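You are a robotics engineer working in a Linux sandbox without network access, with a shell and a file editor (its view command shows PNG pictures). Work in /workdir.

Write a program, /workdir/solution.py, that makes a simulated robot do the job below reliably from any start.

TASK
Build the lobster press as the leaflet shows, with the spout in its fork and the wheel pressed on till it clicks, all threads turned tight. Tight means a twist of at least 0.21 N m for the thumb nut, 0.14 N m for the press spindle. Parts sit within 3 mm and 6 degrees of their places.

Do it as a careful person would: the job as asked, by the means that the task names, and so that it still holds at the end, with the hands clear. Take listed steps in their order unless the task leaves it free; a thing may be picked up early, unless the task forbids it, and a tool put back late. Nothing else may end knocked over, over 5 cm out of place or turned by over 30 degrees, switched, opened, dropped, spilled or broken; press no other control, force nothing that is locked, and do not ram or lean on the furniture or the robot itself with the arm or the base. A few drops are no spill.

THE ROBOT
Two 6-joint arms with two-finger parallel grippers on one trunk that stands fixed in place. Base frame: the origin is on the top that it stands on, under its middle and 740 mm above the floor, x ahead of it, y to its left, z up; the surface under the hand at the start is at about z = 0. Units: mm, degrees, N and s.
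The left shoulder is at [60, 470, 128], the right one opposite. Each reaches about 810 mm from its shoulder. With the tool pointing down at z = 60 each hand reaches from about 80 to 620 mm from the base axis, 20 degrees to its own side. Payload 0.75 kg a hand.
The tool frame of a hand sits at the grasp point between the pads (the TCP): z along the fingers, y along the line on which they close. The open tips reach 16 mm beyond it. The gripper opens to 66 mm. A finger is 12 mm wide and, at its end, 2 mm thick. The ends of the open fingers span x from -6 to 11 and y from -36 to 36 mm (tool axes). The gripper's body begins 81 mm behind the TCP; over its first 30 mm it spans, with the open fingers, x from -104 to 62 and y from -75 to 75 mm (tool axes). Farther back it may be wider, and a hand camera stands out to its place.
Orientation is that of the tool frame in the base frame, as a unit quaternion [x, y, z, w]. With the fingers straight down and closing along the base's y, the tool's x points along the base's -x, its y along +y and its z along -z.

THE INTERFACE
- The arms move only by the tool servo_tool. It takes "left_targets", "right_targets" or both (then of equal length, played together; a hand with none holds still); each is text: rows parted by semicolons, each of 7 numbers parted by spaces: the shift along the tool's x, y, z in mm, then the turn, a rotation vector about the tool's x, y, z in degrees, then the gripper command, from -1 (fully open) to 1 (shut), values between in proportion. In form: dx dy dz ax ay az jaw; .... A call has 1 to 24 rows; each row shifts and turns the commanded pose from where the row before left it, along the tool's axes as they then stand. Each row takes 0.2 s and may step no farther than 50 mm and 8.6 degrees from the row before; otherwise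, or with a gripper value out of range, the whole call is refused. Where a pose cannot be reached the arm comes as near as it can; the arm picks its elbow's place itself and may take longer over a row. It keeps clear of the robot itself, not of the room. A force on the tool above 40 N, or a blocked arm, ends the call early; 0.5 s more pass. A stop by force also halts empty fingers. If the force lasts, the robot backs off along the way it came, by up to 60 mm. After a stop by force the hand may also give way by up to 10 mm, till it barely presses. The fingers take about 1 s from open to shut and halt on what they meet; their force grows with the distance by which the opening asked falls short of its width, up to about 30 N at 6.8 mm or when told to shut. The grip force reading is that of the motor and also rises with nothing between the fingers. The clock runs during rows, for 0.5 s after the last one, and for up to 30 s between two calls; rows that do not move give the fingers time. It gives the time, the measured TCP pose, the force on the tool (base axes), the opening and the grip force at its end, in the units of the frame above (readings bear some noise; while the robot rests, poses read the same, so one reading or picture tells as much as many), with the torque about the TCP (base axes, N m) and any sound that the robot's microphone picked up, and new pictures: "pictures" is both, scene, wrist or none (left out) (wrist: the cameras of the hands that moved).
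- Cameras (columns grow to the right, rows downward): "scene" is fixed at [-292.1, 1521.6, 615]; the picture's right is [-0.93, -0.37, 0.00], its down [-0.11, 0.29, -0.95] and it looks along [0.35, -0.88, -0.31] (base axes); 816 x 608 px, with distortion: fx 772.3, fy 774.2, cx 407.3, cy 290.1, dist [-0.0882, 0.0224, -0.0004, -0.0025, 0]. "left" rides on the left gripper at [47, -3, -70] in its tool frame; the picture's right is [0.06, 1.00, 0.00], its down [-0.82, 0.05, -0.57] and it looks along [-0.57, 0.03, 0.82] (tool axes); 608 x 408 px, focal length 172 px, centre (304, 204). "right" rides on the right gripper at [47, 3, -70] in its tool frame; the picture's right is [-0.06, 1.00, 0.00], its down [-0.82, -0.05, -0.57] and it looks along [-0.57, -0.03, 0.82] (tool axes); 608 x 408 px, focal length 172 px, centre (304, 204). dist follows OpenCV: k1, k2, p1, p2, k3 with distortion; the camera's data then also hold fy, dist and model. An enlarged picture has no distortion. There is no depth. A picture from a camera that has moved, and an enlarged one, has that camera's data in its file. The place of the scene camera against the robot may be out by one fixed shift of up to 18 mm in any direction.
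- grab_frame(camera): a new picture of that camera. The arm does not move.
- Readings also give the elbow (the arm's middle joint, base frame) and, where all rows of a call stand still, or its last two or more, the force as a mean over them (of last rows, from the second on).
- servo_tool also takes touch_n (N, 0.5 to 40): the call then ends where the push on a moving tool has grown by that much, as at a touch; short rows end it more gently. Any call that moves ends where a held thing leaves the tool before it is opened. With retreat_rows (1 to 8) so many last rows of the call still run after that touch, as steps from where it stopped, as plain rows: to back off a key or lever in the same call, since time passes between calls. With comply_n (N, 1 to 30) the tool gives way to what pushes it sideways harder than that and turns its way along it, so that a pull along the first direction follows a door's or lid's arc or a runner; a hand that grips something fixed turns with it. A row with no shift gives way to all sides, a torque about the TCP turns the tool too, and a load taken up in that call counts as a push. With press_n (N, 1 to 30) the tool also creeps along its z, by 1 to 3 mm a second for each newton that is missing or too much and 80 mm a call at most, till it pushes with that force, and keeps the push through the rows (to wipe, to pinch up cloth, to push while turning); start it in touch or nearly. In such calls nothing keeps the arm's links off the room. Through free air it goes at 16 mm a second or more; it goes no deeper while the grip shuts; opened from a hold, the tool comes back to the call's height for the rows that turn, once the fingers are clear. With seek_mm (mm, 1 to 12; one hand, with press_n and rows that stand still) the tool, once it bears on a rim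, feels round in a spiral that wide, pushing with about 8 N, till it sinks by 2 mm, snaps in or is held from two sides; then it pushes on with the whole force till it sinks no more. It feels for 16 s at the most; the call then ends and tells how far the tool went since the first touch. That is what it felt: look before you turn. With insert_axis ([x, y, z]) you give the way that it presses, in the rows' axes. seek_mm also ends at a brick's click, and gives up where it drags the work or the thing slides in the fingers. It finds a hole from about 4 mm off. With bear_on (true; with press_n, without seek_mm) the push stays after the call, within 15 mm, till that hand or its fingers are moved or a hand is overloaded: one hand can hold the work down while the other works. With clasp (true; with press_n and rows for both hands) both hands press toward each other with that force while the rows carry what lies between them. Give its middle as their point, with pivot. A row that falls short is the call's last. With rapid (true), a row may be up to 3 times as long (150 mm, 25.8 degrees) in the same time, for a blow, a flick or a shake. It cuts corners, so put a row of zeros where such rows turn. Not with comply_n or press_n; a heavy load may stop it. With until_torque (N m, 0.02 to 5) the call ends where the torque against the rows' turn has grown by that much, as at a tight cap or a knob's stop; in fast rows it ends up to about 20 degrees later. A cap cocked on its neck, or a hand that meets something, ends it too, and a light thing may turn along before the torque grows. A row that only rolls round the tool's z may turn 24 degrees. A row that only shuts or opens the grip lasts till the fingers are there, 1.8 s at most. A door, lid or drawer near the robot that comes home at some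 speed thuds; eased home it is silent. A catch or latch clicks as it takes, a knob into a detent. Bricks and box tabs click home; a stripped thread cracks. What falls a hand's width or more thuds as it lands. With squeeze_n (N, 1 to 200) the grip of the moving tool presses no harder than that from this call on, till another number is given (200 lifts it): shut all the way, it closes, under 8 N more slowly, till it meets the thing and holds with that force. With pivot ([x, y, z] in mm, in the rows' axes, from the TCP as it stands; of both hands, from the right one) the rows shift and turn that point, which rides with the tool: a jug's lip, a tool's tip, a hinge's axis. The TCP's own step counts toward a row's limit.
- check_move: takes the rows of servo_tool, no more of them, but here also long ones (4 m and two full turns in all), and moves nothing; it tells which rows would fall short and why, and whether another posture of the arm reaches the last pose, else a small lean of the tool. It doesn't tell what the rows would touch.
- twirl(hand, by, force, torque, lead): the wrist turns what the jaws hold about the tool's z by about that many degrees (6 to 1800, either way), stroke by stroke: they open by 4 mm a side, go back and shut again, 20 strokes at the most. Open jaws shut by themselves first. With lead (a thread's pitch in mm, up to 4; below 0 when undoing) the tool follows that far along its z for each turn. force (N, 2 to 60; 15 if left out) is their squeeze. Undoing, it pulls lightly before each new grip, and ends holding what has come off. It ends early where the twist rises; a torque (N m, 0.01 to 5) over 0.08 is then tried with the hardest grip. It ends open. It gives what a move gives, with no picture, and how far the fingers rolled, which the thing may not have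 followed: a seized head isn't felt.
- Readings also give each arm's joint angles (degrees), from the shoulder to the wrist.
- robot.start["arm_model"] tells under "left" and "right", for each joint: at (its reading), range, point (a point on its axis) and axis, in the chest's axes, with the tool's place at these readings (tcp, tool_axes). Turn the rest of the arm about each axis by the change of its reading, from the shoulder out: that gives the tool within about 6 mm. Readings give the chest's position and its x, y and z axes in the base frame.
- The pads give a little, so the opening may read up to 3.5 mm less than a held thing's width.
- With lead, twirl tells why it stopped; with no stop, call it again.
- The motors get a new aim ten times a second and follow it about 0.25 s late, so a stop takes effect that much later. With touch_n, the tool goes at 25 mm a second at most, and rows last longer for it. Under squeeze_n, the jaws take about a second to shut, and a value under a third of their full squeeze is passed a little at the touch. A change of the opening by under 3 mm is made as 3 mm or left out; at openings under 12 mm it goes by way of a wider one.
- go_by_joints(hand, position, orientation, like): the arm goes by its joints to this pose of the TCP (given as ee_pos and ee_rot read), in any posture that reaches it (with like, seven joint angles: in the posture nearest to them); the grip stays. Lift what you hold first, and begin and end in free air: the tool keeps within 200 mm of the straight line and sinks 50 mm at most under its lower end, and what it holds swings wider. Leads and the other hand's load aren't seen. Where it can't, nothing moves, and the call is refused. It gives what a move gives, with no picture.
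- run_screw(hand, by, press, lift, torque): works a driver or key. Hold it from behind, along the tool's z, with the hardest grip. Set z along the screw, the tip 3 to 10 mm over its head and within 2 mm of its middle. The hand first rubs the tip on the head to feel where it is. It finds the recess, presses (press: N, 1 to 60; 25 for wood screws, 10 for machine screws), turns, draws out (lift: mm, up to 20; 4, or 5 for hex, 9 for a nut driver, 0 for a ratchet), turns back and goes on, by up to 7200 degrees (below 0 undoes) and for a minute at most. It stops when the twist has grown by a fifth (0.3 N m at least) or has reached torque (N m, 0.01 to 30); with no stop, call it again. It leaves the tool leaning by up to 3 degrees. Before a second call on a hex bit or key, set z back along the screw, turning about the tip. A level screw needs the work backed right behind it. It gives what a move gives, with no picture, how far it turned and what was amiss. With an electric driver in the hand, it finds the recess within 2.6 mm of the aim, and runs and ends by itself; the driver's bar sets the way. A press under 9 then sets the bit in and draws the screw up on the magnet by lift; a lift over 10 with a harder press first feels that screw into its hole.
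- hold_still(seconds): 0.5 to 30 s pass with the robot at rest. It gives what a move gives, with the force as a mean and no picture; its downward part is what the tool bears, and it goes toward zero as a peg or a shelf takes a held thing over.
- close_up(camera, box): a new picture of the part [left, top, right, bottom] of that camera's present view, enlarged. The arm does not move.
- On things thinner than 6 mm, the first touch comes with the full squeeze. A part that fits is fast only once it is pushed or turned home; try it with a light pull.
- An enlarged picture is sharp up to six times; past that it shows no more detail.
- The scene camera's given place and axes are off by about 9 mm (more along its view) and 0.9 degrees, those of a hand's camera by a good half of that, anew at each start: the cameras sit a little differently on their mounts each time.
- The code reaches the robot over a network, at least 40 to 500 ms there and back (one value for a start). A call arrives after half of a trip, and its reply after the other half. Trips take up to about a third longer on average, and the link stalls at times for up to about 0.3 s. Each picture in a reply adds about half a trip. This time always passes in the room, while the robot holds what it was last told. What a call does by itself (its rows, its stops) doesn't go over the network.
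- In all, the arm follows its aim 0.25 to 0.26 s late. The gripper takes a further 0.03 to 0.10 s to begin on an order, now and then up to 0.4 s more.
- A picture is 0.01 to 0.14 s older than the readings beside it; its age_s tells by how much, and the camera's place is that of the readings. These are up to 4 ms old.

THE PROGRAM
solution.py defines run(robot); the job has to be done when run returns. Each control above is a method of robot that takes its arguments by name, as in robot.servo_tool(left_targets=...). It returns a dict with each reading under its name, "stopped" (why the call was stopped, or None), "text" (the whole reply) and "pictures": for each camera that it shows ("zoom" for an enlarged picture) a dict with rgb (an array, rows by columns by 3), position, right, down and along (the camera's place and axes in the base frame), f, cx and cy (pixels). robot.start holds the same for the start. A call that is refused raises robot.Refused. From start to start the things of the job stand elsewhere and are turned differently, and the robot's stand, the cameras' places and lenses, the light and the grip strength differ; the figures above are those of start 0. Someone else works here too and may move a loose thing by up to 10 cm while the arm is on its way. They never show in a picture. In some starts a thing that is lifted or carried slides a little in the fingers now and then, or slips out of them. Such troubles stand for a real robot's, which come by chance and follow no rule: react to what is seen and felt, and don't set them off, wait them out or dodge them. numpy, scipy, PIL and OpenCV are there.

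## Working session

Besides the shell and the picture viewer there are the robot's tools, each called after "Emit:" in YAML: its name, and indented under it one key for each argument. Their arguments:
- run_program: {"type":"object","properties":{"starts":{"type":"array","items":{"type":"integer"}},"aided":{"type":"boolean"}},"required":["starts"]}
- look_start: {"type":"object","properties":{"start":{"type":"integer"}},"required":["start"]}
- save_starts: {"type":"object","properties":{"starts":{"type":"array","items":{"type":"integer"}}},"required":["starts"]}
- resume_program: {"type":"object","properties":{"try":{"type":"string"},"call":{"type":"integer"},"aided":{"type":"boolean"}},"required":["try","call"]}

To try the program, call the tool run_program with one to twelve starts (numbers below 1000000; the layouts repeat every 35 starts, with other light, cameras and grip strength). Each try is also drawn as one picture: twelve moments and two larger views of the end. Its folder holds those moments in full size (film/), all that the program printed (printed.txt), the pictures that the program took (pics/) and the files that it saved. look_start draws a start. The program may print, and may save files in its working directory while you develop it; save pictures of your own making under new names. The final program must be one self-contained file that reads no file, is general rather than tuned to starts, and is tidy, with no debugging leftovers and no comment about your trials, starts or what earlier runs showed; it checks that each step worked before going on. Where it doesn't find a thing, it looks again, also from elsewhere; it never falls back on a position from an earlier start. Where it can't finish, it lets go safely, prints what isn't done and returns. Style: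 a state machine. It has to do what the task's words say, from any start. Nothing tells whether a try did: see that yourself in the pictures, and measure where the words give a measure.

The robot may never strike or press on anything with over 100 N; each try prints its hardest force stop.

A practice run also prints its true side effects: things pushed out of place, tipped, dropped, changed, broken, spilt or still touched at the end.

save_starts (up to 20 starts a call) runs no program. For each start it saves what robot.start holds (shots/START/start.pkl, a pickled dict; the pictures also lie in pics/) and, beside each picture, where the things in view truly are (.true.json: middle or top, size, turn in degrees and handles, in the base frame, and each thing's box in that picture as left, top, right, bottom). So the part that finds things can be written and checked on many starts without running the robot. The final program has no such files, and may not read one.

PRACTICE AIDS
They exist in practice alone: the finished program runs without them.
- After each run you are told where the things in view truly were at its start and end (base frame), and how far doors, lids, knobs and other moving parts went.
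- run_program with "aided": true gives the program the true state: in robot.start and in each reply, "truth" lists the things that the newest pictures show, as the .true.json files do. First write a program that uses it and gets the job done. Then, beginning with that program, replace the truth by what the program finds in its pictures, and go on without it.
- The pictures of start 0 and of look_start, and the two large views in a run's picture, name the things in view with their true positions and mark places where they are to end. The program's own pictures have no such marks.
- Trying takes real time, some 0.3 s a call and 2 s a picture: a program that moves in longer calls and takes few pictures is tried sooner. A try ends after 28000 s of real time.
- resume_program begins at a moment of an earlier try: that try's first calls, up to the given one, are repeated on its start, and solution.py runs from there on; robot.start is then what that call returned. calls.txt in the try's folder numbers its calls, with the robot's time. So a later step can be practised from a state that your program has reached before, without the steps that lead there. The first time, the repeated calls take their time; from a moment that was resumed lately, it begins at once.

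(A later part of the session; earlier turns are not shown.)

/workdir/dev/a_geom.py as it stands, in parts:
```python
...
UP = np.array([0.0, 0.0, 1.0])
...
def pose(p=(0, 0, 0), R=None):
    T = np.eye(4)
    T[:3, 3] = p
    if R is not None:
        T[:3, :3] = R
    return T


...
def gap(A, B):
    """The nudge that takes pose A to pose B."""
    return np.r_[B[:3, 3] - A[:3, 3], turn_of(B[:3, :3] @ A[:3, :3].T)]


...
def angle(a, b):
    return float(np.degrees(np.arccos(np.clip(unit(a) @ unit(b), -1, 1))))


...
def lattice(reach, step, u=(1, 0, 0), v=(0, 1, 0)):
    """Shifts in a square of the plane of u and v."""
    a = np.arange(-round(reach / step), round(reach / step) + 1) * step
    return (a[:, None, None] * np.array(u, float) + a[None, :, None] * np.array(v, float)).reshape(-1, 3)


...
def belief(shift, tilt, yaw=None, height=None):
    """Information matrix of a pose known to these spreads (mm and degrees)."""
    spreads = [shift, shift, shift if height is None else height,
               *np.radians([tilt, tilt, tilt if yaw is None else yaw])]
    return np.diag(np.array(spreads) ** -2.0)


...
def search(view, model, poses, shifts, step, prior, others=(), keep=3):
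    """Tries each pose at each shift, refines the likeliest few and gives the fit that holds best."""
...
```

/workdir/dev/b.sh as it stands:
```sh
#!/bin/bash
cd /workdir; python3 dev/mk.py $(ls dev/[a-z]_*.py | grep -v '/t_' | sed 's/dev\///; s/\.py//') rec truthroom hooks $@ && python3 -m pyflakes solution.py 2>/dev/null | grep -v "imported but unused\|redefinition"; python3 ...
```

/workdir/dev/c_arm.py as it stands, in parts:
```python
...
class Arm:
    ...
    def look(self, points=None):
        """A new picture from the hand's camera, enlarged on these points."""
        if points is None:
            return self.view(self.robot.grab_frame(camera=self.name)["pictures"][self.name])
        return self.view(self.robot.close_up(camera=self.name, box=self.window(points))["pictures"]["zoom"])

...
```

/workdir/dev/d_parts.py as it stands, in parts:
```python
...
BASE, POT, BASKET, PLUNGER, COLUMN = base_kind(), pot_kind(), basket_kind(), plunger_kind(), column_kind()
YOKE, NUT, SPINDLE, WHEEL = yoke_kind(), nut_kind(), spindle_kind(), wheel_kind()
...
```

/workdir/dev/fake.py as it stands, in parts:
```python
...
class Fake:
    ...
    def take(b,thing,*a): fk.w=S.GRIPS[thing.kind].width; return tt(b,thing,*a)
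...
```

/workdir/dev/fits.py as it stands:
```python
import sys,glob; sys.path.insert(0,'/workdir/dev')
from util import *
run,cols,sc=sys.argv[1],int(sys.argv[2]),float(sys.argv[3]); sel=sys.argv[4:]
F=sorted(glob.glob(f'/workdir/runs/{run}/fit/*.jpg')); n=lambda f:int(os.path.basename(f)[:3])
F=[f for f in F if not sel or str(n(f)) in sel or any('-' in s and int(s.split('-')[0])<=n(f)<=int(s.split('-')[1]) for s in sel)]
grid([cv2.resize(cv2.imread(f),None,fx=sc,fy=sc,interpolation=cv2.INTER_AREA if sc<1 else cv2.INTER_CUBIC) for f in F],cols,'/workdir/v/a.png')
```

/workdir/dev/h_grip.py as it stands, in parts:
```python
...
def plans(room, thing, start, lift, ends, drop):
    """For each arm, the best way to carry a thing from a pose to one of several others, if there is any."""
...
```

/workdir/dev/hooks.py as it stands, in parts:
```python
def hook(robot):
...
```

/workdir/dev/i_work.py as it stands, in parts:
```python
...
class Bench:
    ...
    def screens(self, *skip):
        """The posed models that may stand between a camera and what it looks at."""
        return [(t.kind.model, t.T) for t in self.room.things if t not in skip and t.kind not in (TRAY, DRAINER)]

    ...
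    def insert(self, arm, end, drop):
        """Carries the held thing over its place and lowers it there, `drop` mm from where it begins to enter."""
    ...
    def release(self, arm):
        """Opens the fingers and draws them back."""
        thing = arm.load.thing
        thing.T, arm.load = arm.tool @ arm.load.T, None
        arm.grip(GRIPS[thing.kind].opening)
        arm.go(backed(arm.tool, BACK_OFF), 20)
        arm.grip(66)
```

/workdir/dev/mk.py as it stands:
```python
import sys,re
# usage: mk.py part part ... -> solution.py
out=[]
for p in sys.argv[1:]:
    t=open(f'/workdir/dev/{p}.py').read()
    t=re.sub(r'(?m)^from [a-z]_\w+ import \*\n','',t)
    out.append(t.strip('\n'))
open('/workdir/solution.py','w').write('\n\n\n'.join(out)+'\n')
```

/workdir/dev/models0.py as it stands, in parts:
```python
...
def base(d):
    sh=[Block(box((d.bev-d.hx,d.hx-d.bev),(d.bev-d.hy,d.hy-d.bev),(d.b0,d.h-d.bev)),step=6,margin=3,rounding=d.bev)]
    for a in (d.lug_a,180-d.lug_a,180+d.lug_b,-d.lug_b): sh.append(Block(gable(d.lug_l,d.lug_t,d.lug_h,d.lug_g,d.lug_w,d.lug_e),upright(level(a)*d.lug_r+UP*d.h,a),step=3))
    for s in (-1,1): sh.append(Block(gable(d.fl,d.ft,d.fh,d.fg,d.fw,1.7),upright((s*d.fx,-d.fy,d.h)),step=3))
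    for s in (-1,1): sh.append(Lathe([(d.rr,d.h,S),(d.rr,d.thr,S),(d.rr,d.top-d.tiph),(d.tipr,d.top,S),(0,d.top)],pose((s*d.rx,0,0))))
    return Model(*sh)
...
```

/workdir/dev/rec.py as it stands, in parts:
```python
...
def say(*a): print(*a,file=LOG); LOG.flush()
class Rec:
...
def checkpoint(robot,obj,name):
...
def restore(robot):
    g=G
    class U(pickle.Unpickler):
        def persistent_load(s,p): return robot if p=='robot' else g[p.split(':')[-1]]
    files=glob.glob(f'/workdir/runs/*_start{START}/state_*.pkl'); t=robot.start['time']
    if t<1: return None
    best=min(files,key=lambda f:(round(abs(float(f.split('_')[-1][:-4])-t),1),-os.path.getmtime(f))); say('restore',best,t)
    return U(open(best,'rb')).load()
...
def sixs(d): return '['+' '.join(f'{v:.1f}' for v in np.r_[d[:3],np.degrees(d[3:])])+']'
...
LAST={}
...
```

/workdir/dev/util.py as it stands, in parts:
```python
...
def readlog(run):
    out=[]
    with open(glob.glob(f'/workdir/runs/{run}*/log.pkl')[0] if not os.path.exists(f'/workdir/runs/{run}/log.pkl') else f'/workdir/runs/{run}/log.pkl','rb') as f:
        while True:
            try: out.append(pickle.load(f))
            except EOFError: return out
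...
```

View /workdir/v/a.png

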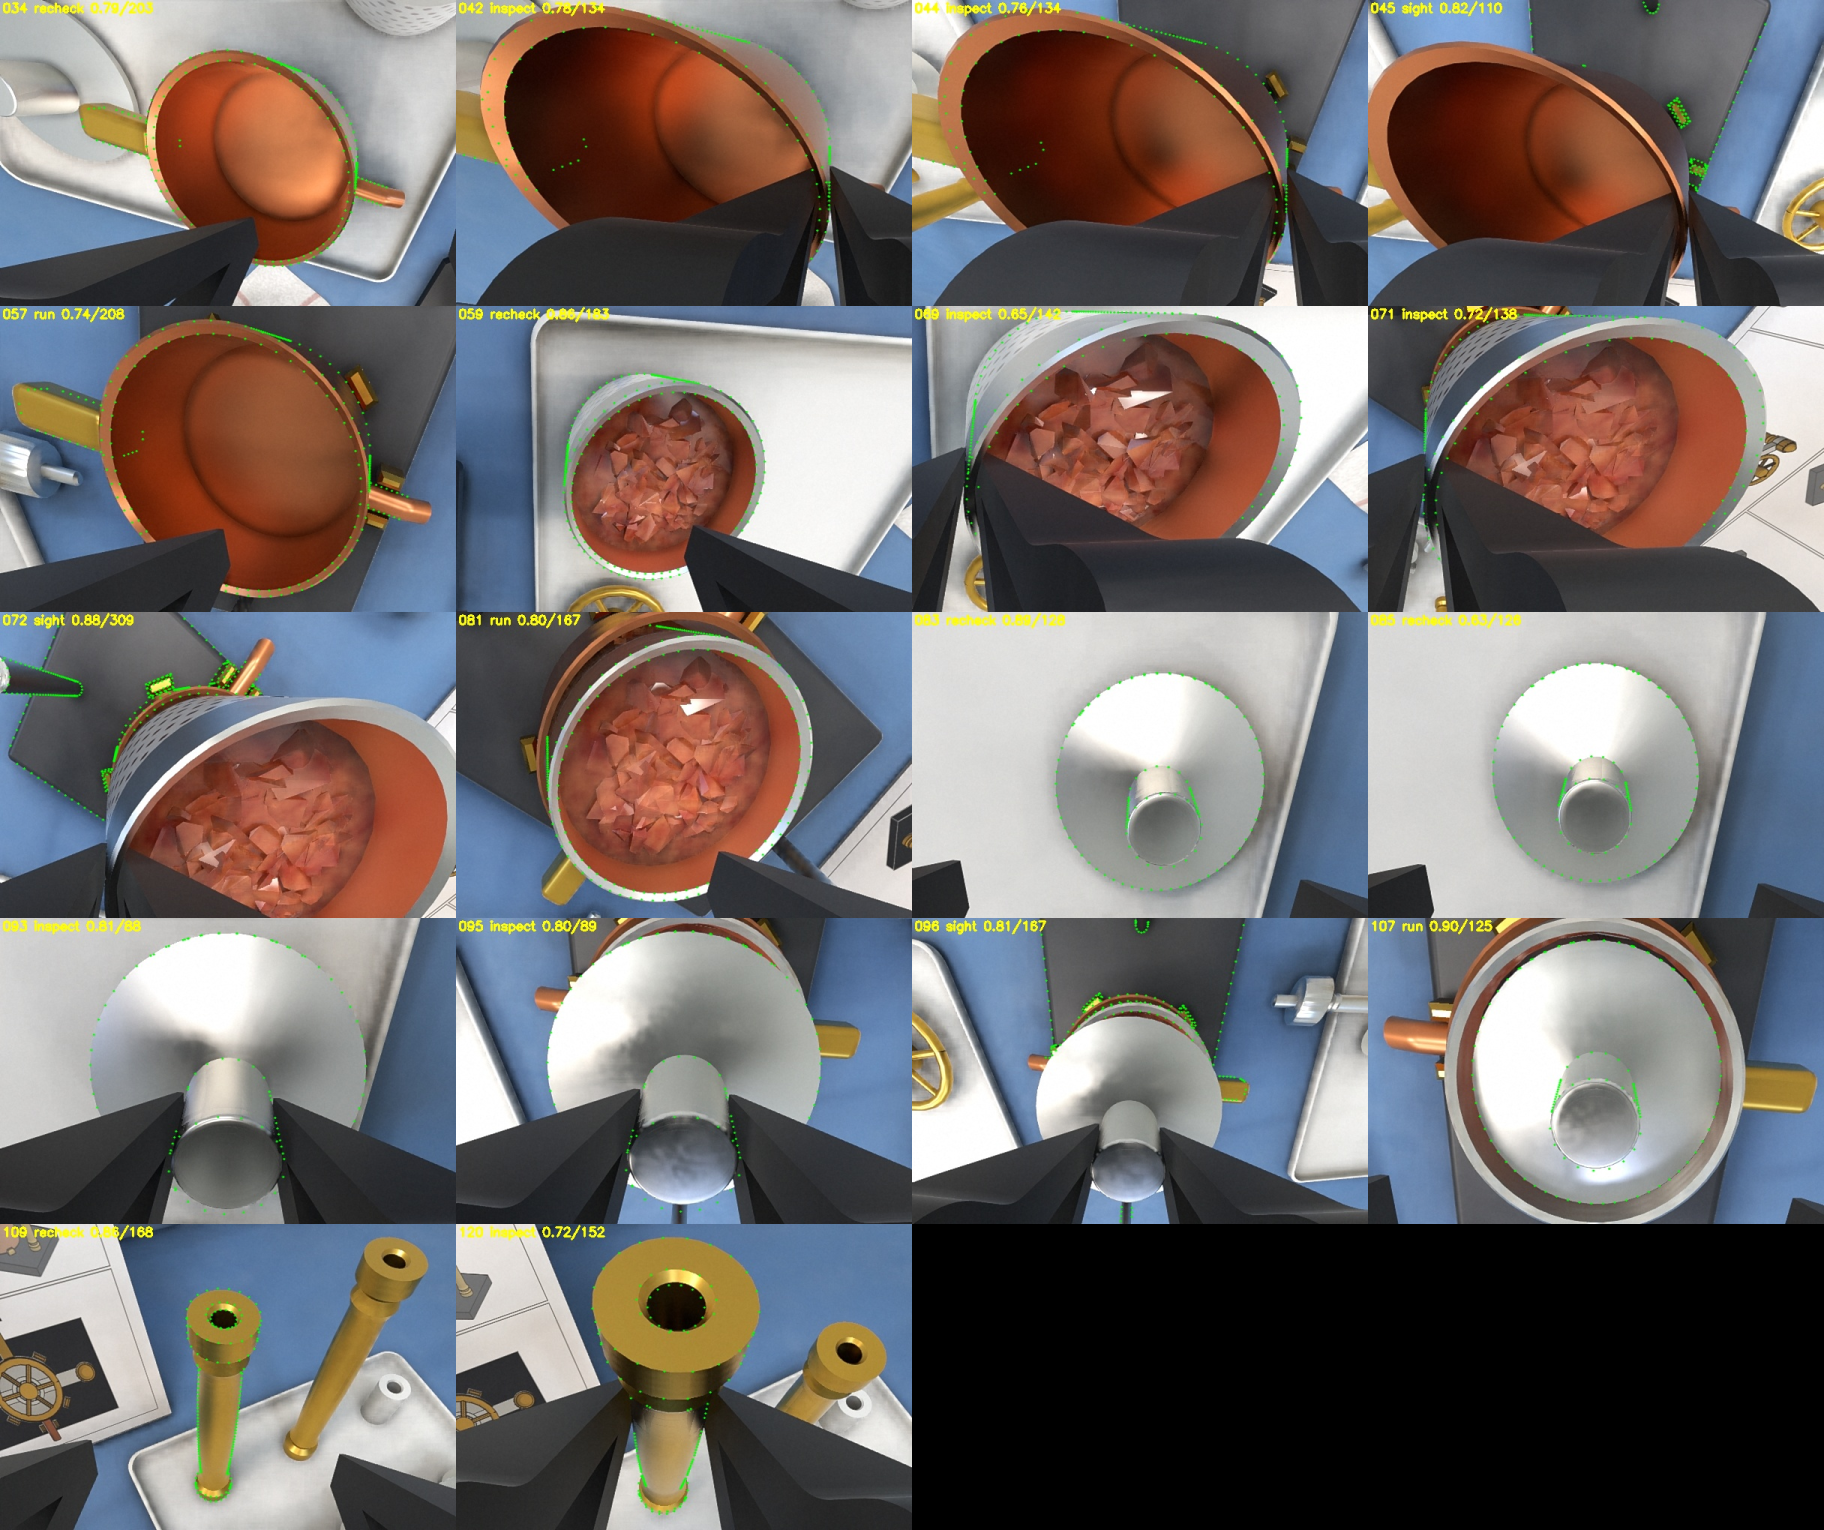

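```bash
cd /workdir; cat > dev/calls.py <<'E'
import sys; sys.path.insert(0,'/workdir/dev')
from util import *
log=readlog(sys.argv[1]); a,b=map(int,sys.argv[2].split('-')); std=('time','left_','right_','chest','hardest','stops so far','left joints','right joints')
for i,(n,k,r) in enumerate(log):
    if a<=i<=b:
        h='left' if 'left_targets' in k or k.get('hand')=='left' else 'right'
        if n in('close_up','grab_frame'): print(i,n,[ (t['name'],t['centre'],t['tilt']) for t in r.get('truth',[]) if len(sys.argv)>3 and sys.argv[3] in t['name']]); continue
        rows=len(k.get(h+'_targets','').split(';')); o={x:y for x,y in k.items() if 'targets' not in x}
        print(i,n[:5],h[0],rows,o or '',f"t{r['time']:.1f}",r[h+'_ee_pos'],'w',r[h+'_gripper_width'],'g',r[h+'_grip_force'],'F',r[h+'_contact_force'],'M',r[h+'_wrist_torque'],' / '.join(l[:230] for l in r['text'].split('\n') if not l.startswith(std)))
E
python3 dev/calls.py 013_start0 34-42 pot; python3 dev/calls.py 013_start5 38-44 pot;python3 dev/calls.py 013_start5 87-91 plung; python3 dev/calls.py 013_start19 117-121 column; python3 dev/fits.py 013_start0 2 0.8; cp v/a.png v/b.png; ls runs/013_start19/ runs/013_start19/film
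```

```text
34 close_up [('juice pot', [267.0, 390.0, 36.0], 1), ('pot tray', [351.0, 327.0, 8.0], 0)]
35 servo l 1  t87.5 [224.2, 375.3, 125.8] w 23.9 g 0.0 F [2.2, -1.0, 1.4] M [0.02, 0.1, -0.03] 
36 servo l 3  t88.8 [224.8, 374.6, 80.2] w 23.9 g 0.0 F [0.4, -0.7, 1.4] M [0.06, 0.08, -0.04] 
37 servo l 1  t89.8 [227.0, 375.7, 83.1] w 23.9 g 0.0 F [-0.8, 0.9, -2.4] M [0.0, 0.09, 0.0] 
38 servo l 1 {'touch_n': 14} t92.0 [227.0, 375.1, 53.4] w 23.9 g 0.1 F [0.7, 0.3, 1.3] M [0.01, 0.06, -0.03] 
39 servo l 1  t93.6 [226.7, 375.1, 53.2] w 2.8 g 30.1 F [1.3, -0.3, 3.1] M [0.0, 0.03, -0.05] 
40 servo l 3  t94.9 [227.7, 374.7, 78.4] w 2.8 g 30.2 F [0.5, -1.1, -3.6] M [-0.09, -0.06, -0.03] 
41 close_up [('juice pot', [267.0, 390.0, 36.0], 1), ('pot tray', [351.0, 327.0, 8.0], 0)]
42 servo l 19  t97.3 [242.8, 352.0, 155.0] w 0.0 g 23.6 F [-1.8, 1.7, -1.9] M [-0.02, -0.09, -0.03] stopped in row 5 (left hand): the held thing left the tool; the commanded pose is now the measured one
38 servo l 1 {'touch_n': 14} t82.2 [351.6, 432.2, 57.6] w 24.1 g 0.0 F [0.0, 0.4, 1.4] M [-0.01, 0.14, 0.02] 
39 servo l 1  t83.0 [351.1, 431.6, 56.3] w 24.1 g 0.0 F [-1.5, -0.1, -1.4] M [-0.02, -0.11, 0.0] 
40 servo l 1  t84.2 [351.2, 431.5, 56.4] w 2.2 g 32.6 F [-2.2, 0.4, 0.1] M [0.01, -0.11, 0.05] 
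41 servo l 3  t85.4 [351.9, 431.4, 80.5] w 2.2 g 32.9 F [0.4, -1.0, -5.7] M [0.11, -0.19, 0.02] 
42 close_up [('juice pot', [326.0, 395.0, 59.0], 1), ('pot tray', [363.0, 340.0, 8.0], 0)]
43 servo l 17  t89.9 [269.2, 140.7, 125.5] w 2.2 g 33.0 F [0.1, 0.3, -2.1] M [0.14, 0.11, -0.04] 
44 close_up [('juice pot', [310.0, 117.0, 102.0], 1), ('pot tray', [363.0, 340.0, 8.0], 0)]
87 servo l 1 {'touch_n': 14} t142.1 [450.8, 397.1, 41.8] w 39.8 g 0.1 F [0.5, 0.5, 1.6] M [0.0, 0.12, -0.01] 
88 servo l 1  t143.3 [450.8, 397.0, 40.8] w 21.0 g 32.9 F [0.9, -0.7, 5.5] M [0.01, 0.12, -0.01] 
89 servo l 3  t144.4 [449.6, 397.0, 61.7] w 21.0 g 32.8 F [1.1, 0.2, -5.1] M [0.01, -0.12, 0.0] 
90 close_up [('plunger', [450.0, 400.0, 46.0], 0)]
91 servo l 13  t146.7 [441.0, 332.9, 115.6] w 0.0 g 25.7 F [-1.9, 0.9, -1.1] M [-0.12, -0.08, 0.06] stopped in row 4 (left hand): the held thing left the tool; the commanded pose is now the measured one
117 servo l 1  t176.2 [454.2, -112.0, 99.2] w 37.1 g 0.0 F [-0.8, -0.1, -1.9] M [-0.04, -0.08, -0.06] 
118 servo l 1  t177.4 [454.3, -111.9, 100.4] w 18.5 g 33.5 F [-0.2, 1.2, 0.8] M [-0.13, -0.08, -0.07] 
119 servo l 6  t179.2 [453.0, -114.4, 157.6] w 18.5 g 33.3 F [-2.6, 6.9, -3.8] M [-0.06, -0.04, -0.08] 
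120 close_up [('column', [453.0, -126.0, 130.0], 0), ('column', [453.0, -200.0, 72.0], 0)]
121 servo l 24  t181.6 [451.8, -80.2, 108.9] w 18.5 g 32.8 F [0.9, -1.5, -2.2] M [0.1, 0.05, 0.08] stopped in row 6 (left hand): the arm was blocked; the commanded pose is now the measured one
runs/013_start19/:
calls.txt
dev.txt
film
film.png
fit
fits.pkl
log.pkl
pics
printed.txt
solution.py
state_107.90.pkl
state_135.60.pkl
state_164.10.pkl
state_72.20.pkl

runs/013_start19/film:
00_0s.png
01_13s.png
02_30s.png
03_41s.png
04_64s.png
05_79s.png
06_96s.png
07_108s.png
08_128s.png
09_142s.png
10_170s.png
11_182s.png
```

View /workdir/v/b.png

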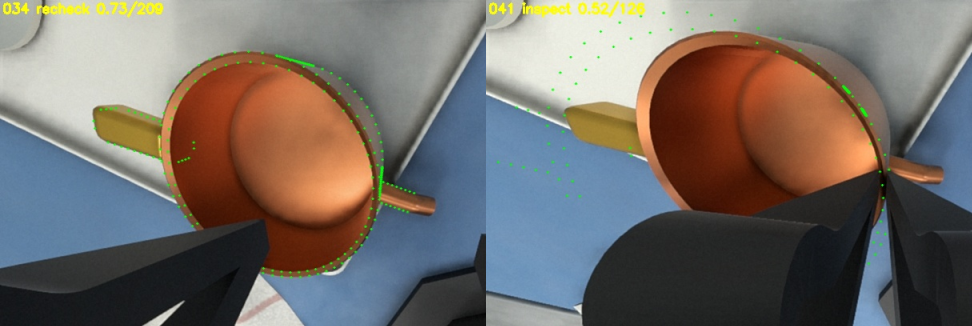

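View /workdir/runs/013_start19/film.png

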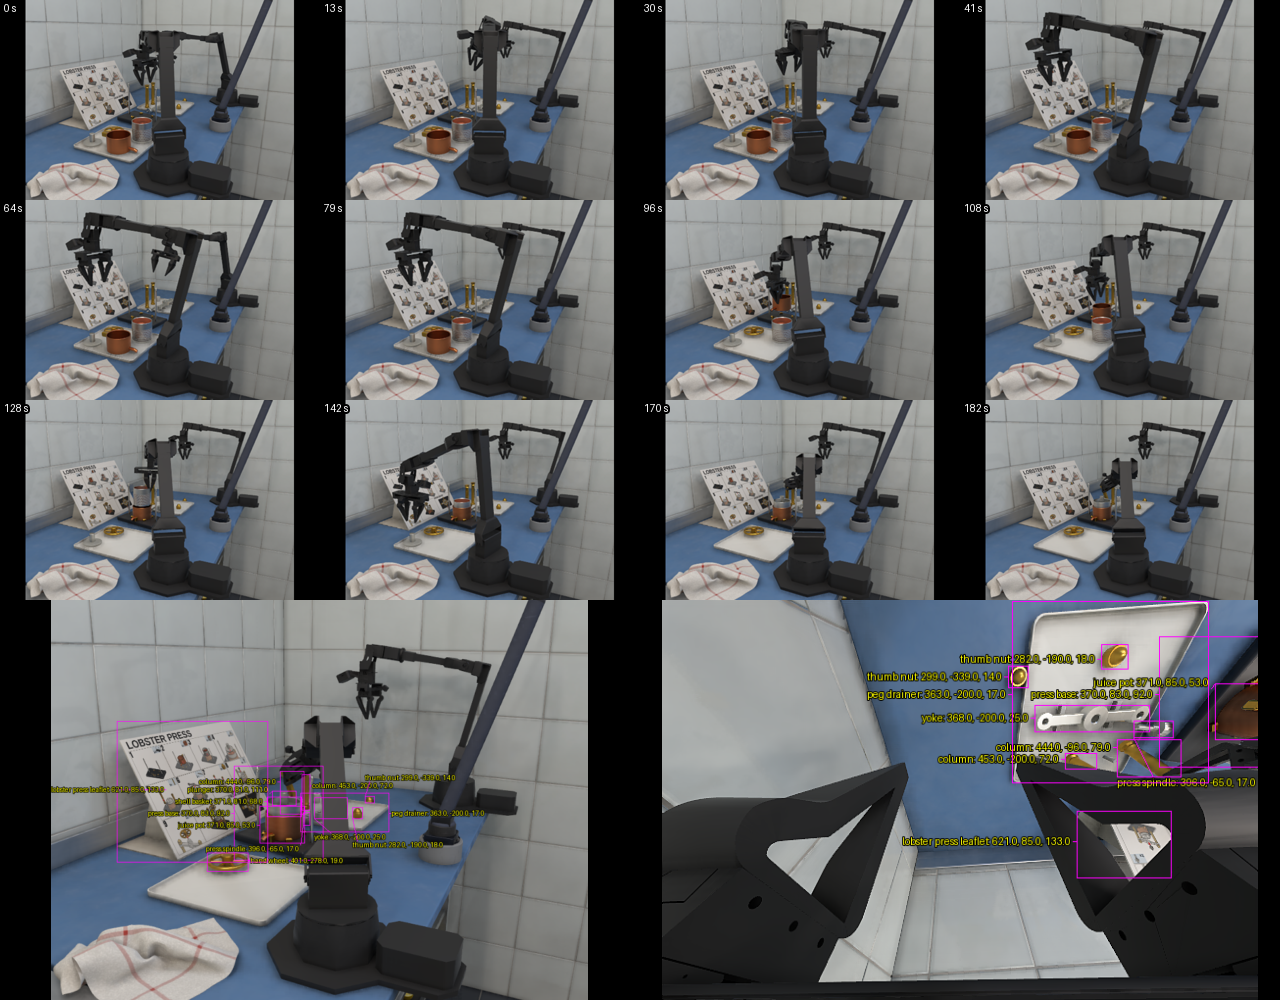

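```bash
cd /workdir/dev; cat > e7.py <<'E'
STEPS=[(POT,(0,0,20),12,25),(BASKET,(0,0,23),59,25),(PLUNGER,(0,0,86),21,25),(COLUMN,(85,0,20),164,120),(COLUMN,(-85,0,20),164,120),(YOKE,(0,0,155),29,25),(NUT,(85,0,169),15,25)]
def run(robot):
    robot=Rec(robot); hook(robot); st=restore(robot)
    b,first=st; L,R=b.arms
    for i,(k,p,drop,lift) in list(enumerate(STEPS))[first:]:
        checkpoint(robot,(b,i),k.name); robot.tag=k.name
        seat=b.base.T@pose(p); opts=[(pl.cost,pl,t) for t in b.room.things if t.kind is k and t not in b.built for pl in plans(b.room,t,t.T,lift,[seat],drop)]
        c,pl,t=min(opts,key=lambda o:o[0]); z=(pl.end@pl.grip)[:3,:3]; say(f"{k.name} {pl.arm.name} {c:.1f} lean {angle(z[:,2],-UP)*-np.sign(z[2,0]-1e-6):.0f}")
        a=pl.arm
        b.take(t,pl,lift)
        if k is COLUMN: a.look()
        left=b.insert(a,pl.end,drop); a.look(t.skin+(pl.end-t.T)[:3,3]); b.release(a)
        v=a.look(t.skin); fit=search(v,k.model,[t.T],lattice(6,1.5),1.5,belief(4,2,4,3),b.screens(t)); t.T=fit.T
        say(f'  #{robot.n} placed {fit.share:.2f}',sixs(gap(pl.end,t.T)),LAST['tr'](t)); b.built.append(t)
    checkpoint(robot,(b,len(STEPS)),'end')
E
./b.sh e7
```

```text
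(no output)
```

Emit:
resume_program:
  try: "013_start19"
  call: 107
  aided: true

```text
start 19: the program crashed; ended at 183 s after 12 calls; force stops 1, the hardest at 40 N; side effects: lp column0 is still touched; picture: runs/014_start19/film.png
truly, at the start (base frame, mm): press base middle [370.0, 83.0, 92.0], turned 169.0 degrees; juice pot middle [295.0, 391.0, 35.0], turned -90.0 degrees; shell basket middle [263.0, 274.0, 46.0], turned -90.0 degrees; plunger middle [421.0, 396.0, 25.0], turned -90.0 degrees; column middle [453.0, -125.0, 72.0], turned -90.0 degrees; column middle [453.0, -200.0, 72.0], turned -90.0 degrees; yoke middle [368.0, -200.0, 25.0], turned -90.0 degrees; thumb nut middle [282.0, -190.0, 18.0], turned 0.0 degrees; thumb nut middle [299.0, -339.0, 14.0], turned 74.0 degrees; press spindle middle [396.0, -65.0, 17.0], turned 74.0 degrees; hand wheel middle [401.0, 278.0, 19.0], turned -90.0 degrees; peg drainer middle [363.0, -200.0, 17.0], turned -90.0 degrees; pot tray middle [333.0, 336.0, 8.0], turned -90.0 degrees; lobster press leaflet middle [621.0, 85.0, 133.0], turned -91.0 degrees
truly, at the end (base frame, mm): press base middle [370.0, 83.0, 92.0], turned 169.0 degrees; juice pot middle [371.0, 85.0, 53.0], turned 169.0 degrees; shell basket middle [371.0, 81.0, 68.0], turned -157.0 degrees; plunger middle [370.0, 81.0, 111.0], turned 169.0 degrees; column middle [437.0, -99.0, 137.0], turned -90.0 degrees; column middle [453.0, -200.0, 72.0], turned -90.0 degrees; yoke middle [368.0, -200.0, 25.0], turned -90.0 degrees; thumb nut middle [282.0, -190.0, 18.0], turned 0.0 degrees; thumb nut middle [299.0, -339.0, 14.0], turned 74.0 degrees; press spindle middle [396.0, -65.0, 17.0], turned 74.0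 degrees; hand wheel middle [401.0, 278.0, 19.0], turned -90.0 degrees; peg drainer middle [363.0, -200.0, 17.0], turned -90.0 degrees; lobster press leaflet middle [621.0, 85.0, 133.0], turned -91.0 degrees
Traceback (most recent call last):
  File "solution.py", line 1560, in run
    left=b.insert(a,pl.end,drop); a.look(t.skin+(pl.end-t.T)[:3,3]); b.release(a)
  File "solution.py", line 1407, in insert
    self.room.travel(arm, lifted(end @ inverse(hold.T), drop + HOVER), 36)
    ~~~~~~~~~~~~~~~~^^^^^^^^^^^^^^^^^^^^^^^^^^^^^^^^^^^^^^^^^^^^^^^^^^^^^^
  File "solution.py", line 996, in travel
    raise Trouble(f"the {arm.name} arm was stopped on its way: {stop}")
<run_path>.Trouble: the left arm was stopped on its way: stopped in row 5 (left hand): the force on the tool passed its limit at 40 N (the readings are from after the stop); the commanded pose is now the measured one
```

```bash
cd /workdir && ls dev runs && wc -l dev/*.py
```

```text
dev:
a_geom.py
b.sh
b_kin.py
c_arm.py
caldata.pkl
caldata2.pkl
calls.py
cam.pkl
d_parts.py
dimfit.py
e1.py
e2.py
e3.py
e4.py
e5.py
e6.py
e7.py
e_room.py
f_calib.py
fake.py
fing.pkl
fits.py
g_find.py
h_grip.py
hooks.py
i_work.py
k0.py
mk.py
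models0.py
mont.py
rec.py
show.py
t_find.py
t_plan.py
truthroom.py
util.py

runs:
003_start0
004_start0
004_start1
005_start0
006_start0
007_start0
007_start11
007_start16
007_start3
007_start6
007_start9
008_start0
008_start3
009_start3
010_start0
010_start10
010_start13
010_start2
010_start21
010_start5
011_start0
012_start0
012_start10
012_start12
012_start14
012_start19
012_start2
012_start23
012_start26
012_start30
012_start31
012_start4
012_start7
013_start0
013_start19
013_start5
014_start19
   447 dev/a_geom.py
    74 dev/b_kin.py
   181 dev/c_arm.py
     9 dev/calls.py
   213 dev/d_parts.py
    41 dev/dimfit.py
    18 dev/e1.py
    16 dev/e2.py
    45 dev/e3.py
    32 dev/e4.py
    36 dev/e5.py
    17 dev/e6.py
    15 dev/e7.py
   112 dev/e_room.py
   103 dev/f_calib.py
    34 dev/fake.py
     6 dev/fits.py
    67 dev/g_find.py
    99 dev/h_grip.py
    39 dev/hooks.py
   133 dev/i_work.py
    82 dev/k0.py
     8 dev/mk.py
    48 dev/models0.py
    11 dev/mont.py
    65 dev/rec.py
     6 dev/show.py
    21 dev/t_find.py
    17 dev/t_plan.py
    15 dev/truthroom.py
    81 dev/util.py
  2091 total
```

```bash
cd /workdir && cat runs/014_start19/dev.txt | head -80; python3 dev/calls.py 014_start19 0-14 column; ls runs/014_start19 runs/014_start19/pics runs/014_start19/film
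```

```text
restore /workdir/runs/013_start19/state_164.10.pkl 164.2
== CHECKPOINT column call 0 t 164.2
column left 0.2 lean 55
  #3 recheck column True share 0.88/172 grade 0.73 true-est [-4.12  2.73  1.92] tilt 0 (est 0.2)
  #5 settle [-0.6 0.6 0.2 0.2 -0.3 -0.1] F [-2.8  4.7 -0.6]
  #7 settle [-0.3 -0.3 -0.5 0.1 0.4 -0.2] F [-0.1  0.8 -1.4]
  #10 inspect w 20.1 F [-2.9  4.6 -5.7] share 0.96/113 moved [0.2 -1.4 -0.4 0.3 0.5 -0.4] pinch [-0.31 -0.65  0.27] true-est [-3.75  3.34  0.59] tilt 1 (est 1.9)
   # 12 STOP stopped in row 5 (left hand): the force on the tool passed its limit at 40 N (the readings are from after the stop); the commanded pose is now the mea
0 start r 1  t164.2 [346.3, -446.2, 274.6] w 66.0 g 0.2 F [0.2, -0.5, -0.2] M [-0.02, -0.04, 0.01] 4.08 times; it has an f, cx and cy of its own
1 servo l 24  t170.2 [414.4, -71.5, 167.0] w 66.0 g 0.1 F [0.1, 0.4, 1.4] M [-0.02, 0.04, 0.01] 
2 servo l 1  t171.1 [415.5, -70.0, 145.1] w 66.0 g 0.0 F [-0.2, -0.5, 1.2] M [0.05, 0.04, 0.05] 
3 close_up [('column', [453.0, -125.0, 72.0], 0), ('column', [453.0, -200.0, 72.0], 0)]
4 servo l 1  t172.7 [415.8, -69.5, 143.6] w 37.1 g 0.0 F [0.5, -0.9, 1.5] M [0.09, 0.05, 0.07] 
5 servo l 3  t173.9 [441.9, -96.9, 120.4] w 37.1 g 0.1 F [-2.8, 4.7, -0.6] M [-0.03, -0.04, -0.01] 
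6 servo l 1 {'touch_n': 14} t175.7 [458.2, -114.8, 105.2] w 37.1 g 0.0 F [-3.6, 4.9, -0.2] M [-0.05, -0.07, -0.02] 
7 servo l 1  t176.5 [458.3, -113.9, 103.5] w 37.1 g 0.1 F [-0.1, 0.8, -1.4] M [-0.09, -0.08, -0.08] 
8 servo l 1  t177.7 [459.2, -114.0, 103.7] w 20.1 g 33.0 F [0.8, -0.1, 1.5] M [-0.04, -0.17, -0.01] 
9 servo l 10  t180.3 [456.3, -116.7, 204.1] w 20.1 g 33.2 F [-2.9, 4.6, -5.7] M [-0.05, -0.07, -0.04] 
10 close_up [('column', [452.0, -126.0, 172.0], 1), ('column', [453.0, -200.0, 72.0], 0)]
11 grab_frame [('column', [452.0, -126.0, 173.0], 1), ('column', [453.0, -200.0, 72.0], 0)]
12 servo l 19  t182.5 [443.3, -94.8, 169.3] w 20.1 g 33.4 F [-1.3, 3.8, -3.4] M [0.06, 0.09, 0.0] stopped in row 5 (left hand): the force on the tool passed its limit at 40 N (the readings are from after the stop); the commanded pose is now the measured one
runs/014_start19:
calls.txt
dev.txt
film
film.png
fit
fits.pkl
log.pkl
pics
printed.txt
solution.py
state_164.20.pkl

runs/014_start19/film:
00_0s.png
01_13s.png
02_30s.png
03_41s.png
04_64s.png
05_79s.png
06_96s.png
07_108s.png
08_128s.png
09_142s.png
10_170s.png
11_183s.png

runs/014_start19/pics:
132_zoom.json
132_zoom.png
136_zoom.json
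136_zoom.png
144_zoom.json
144_zoom.png
145_left.json
145_left.png
```

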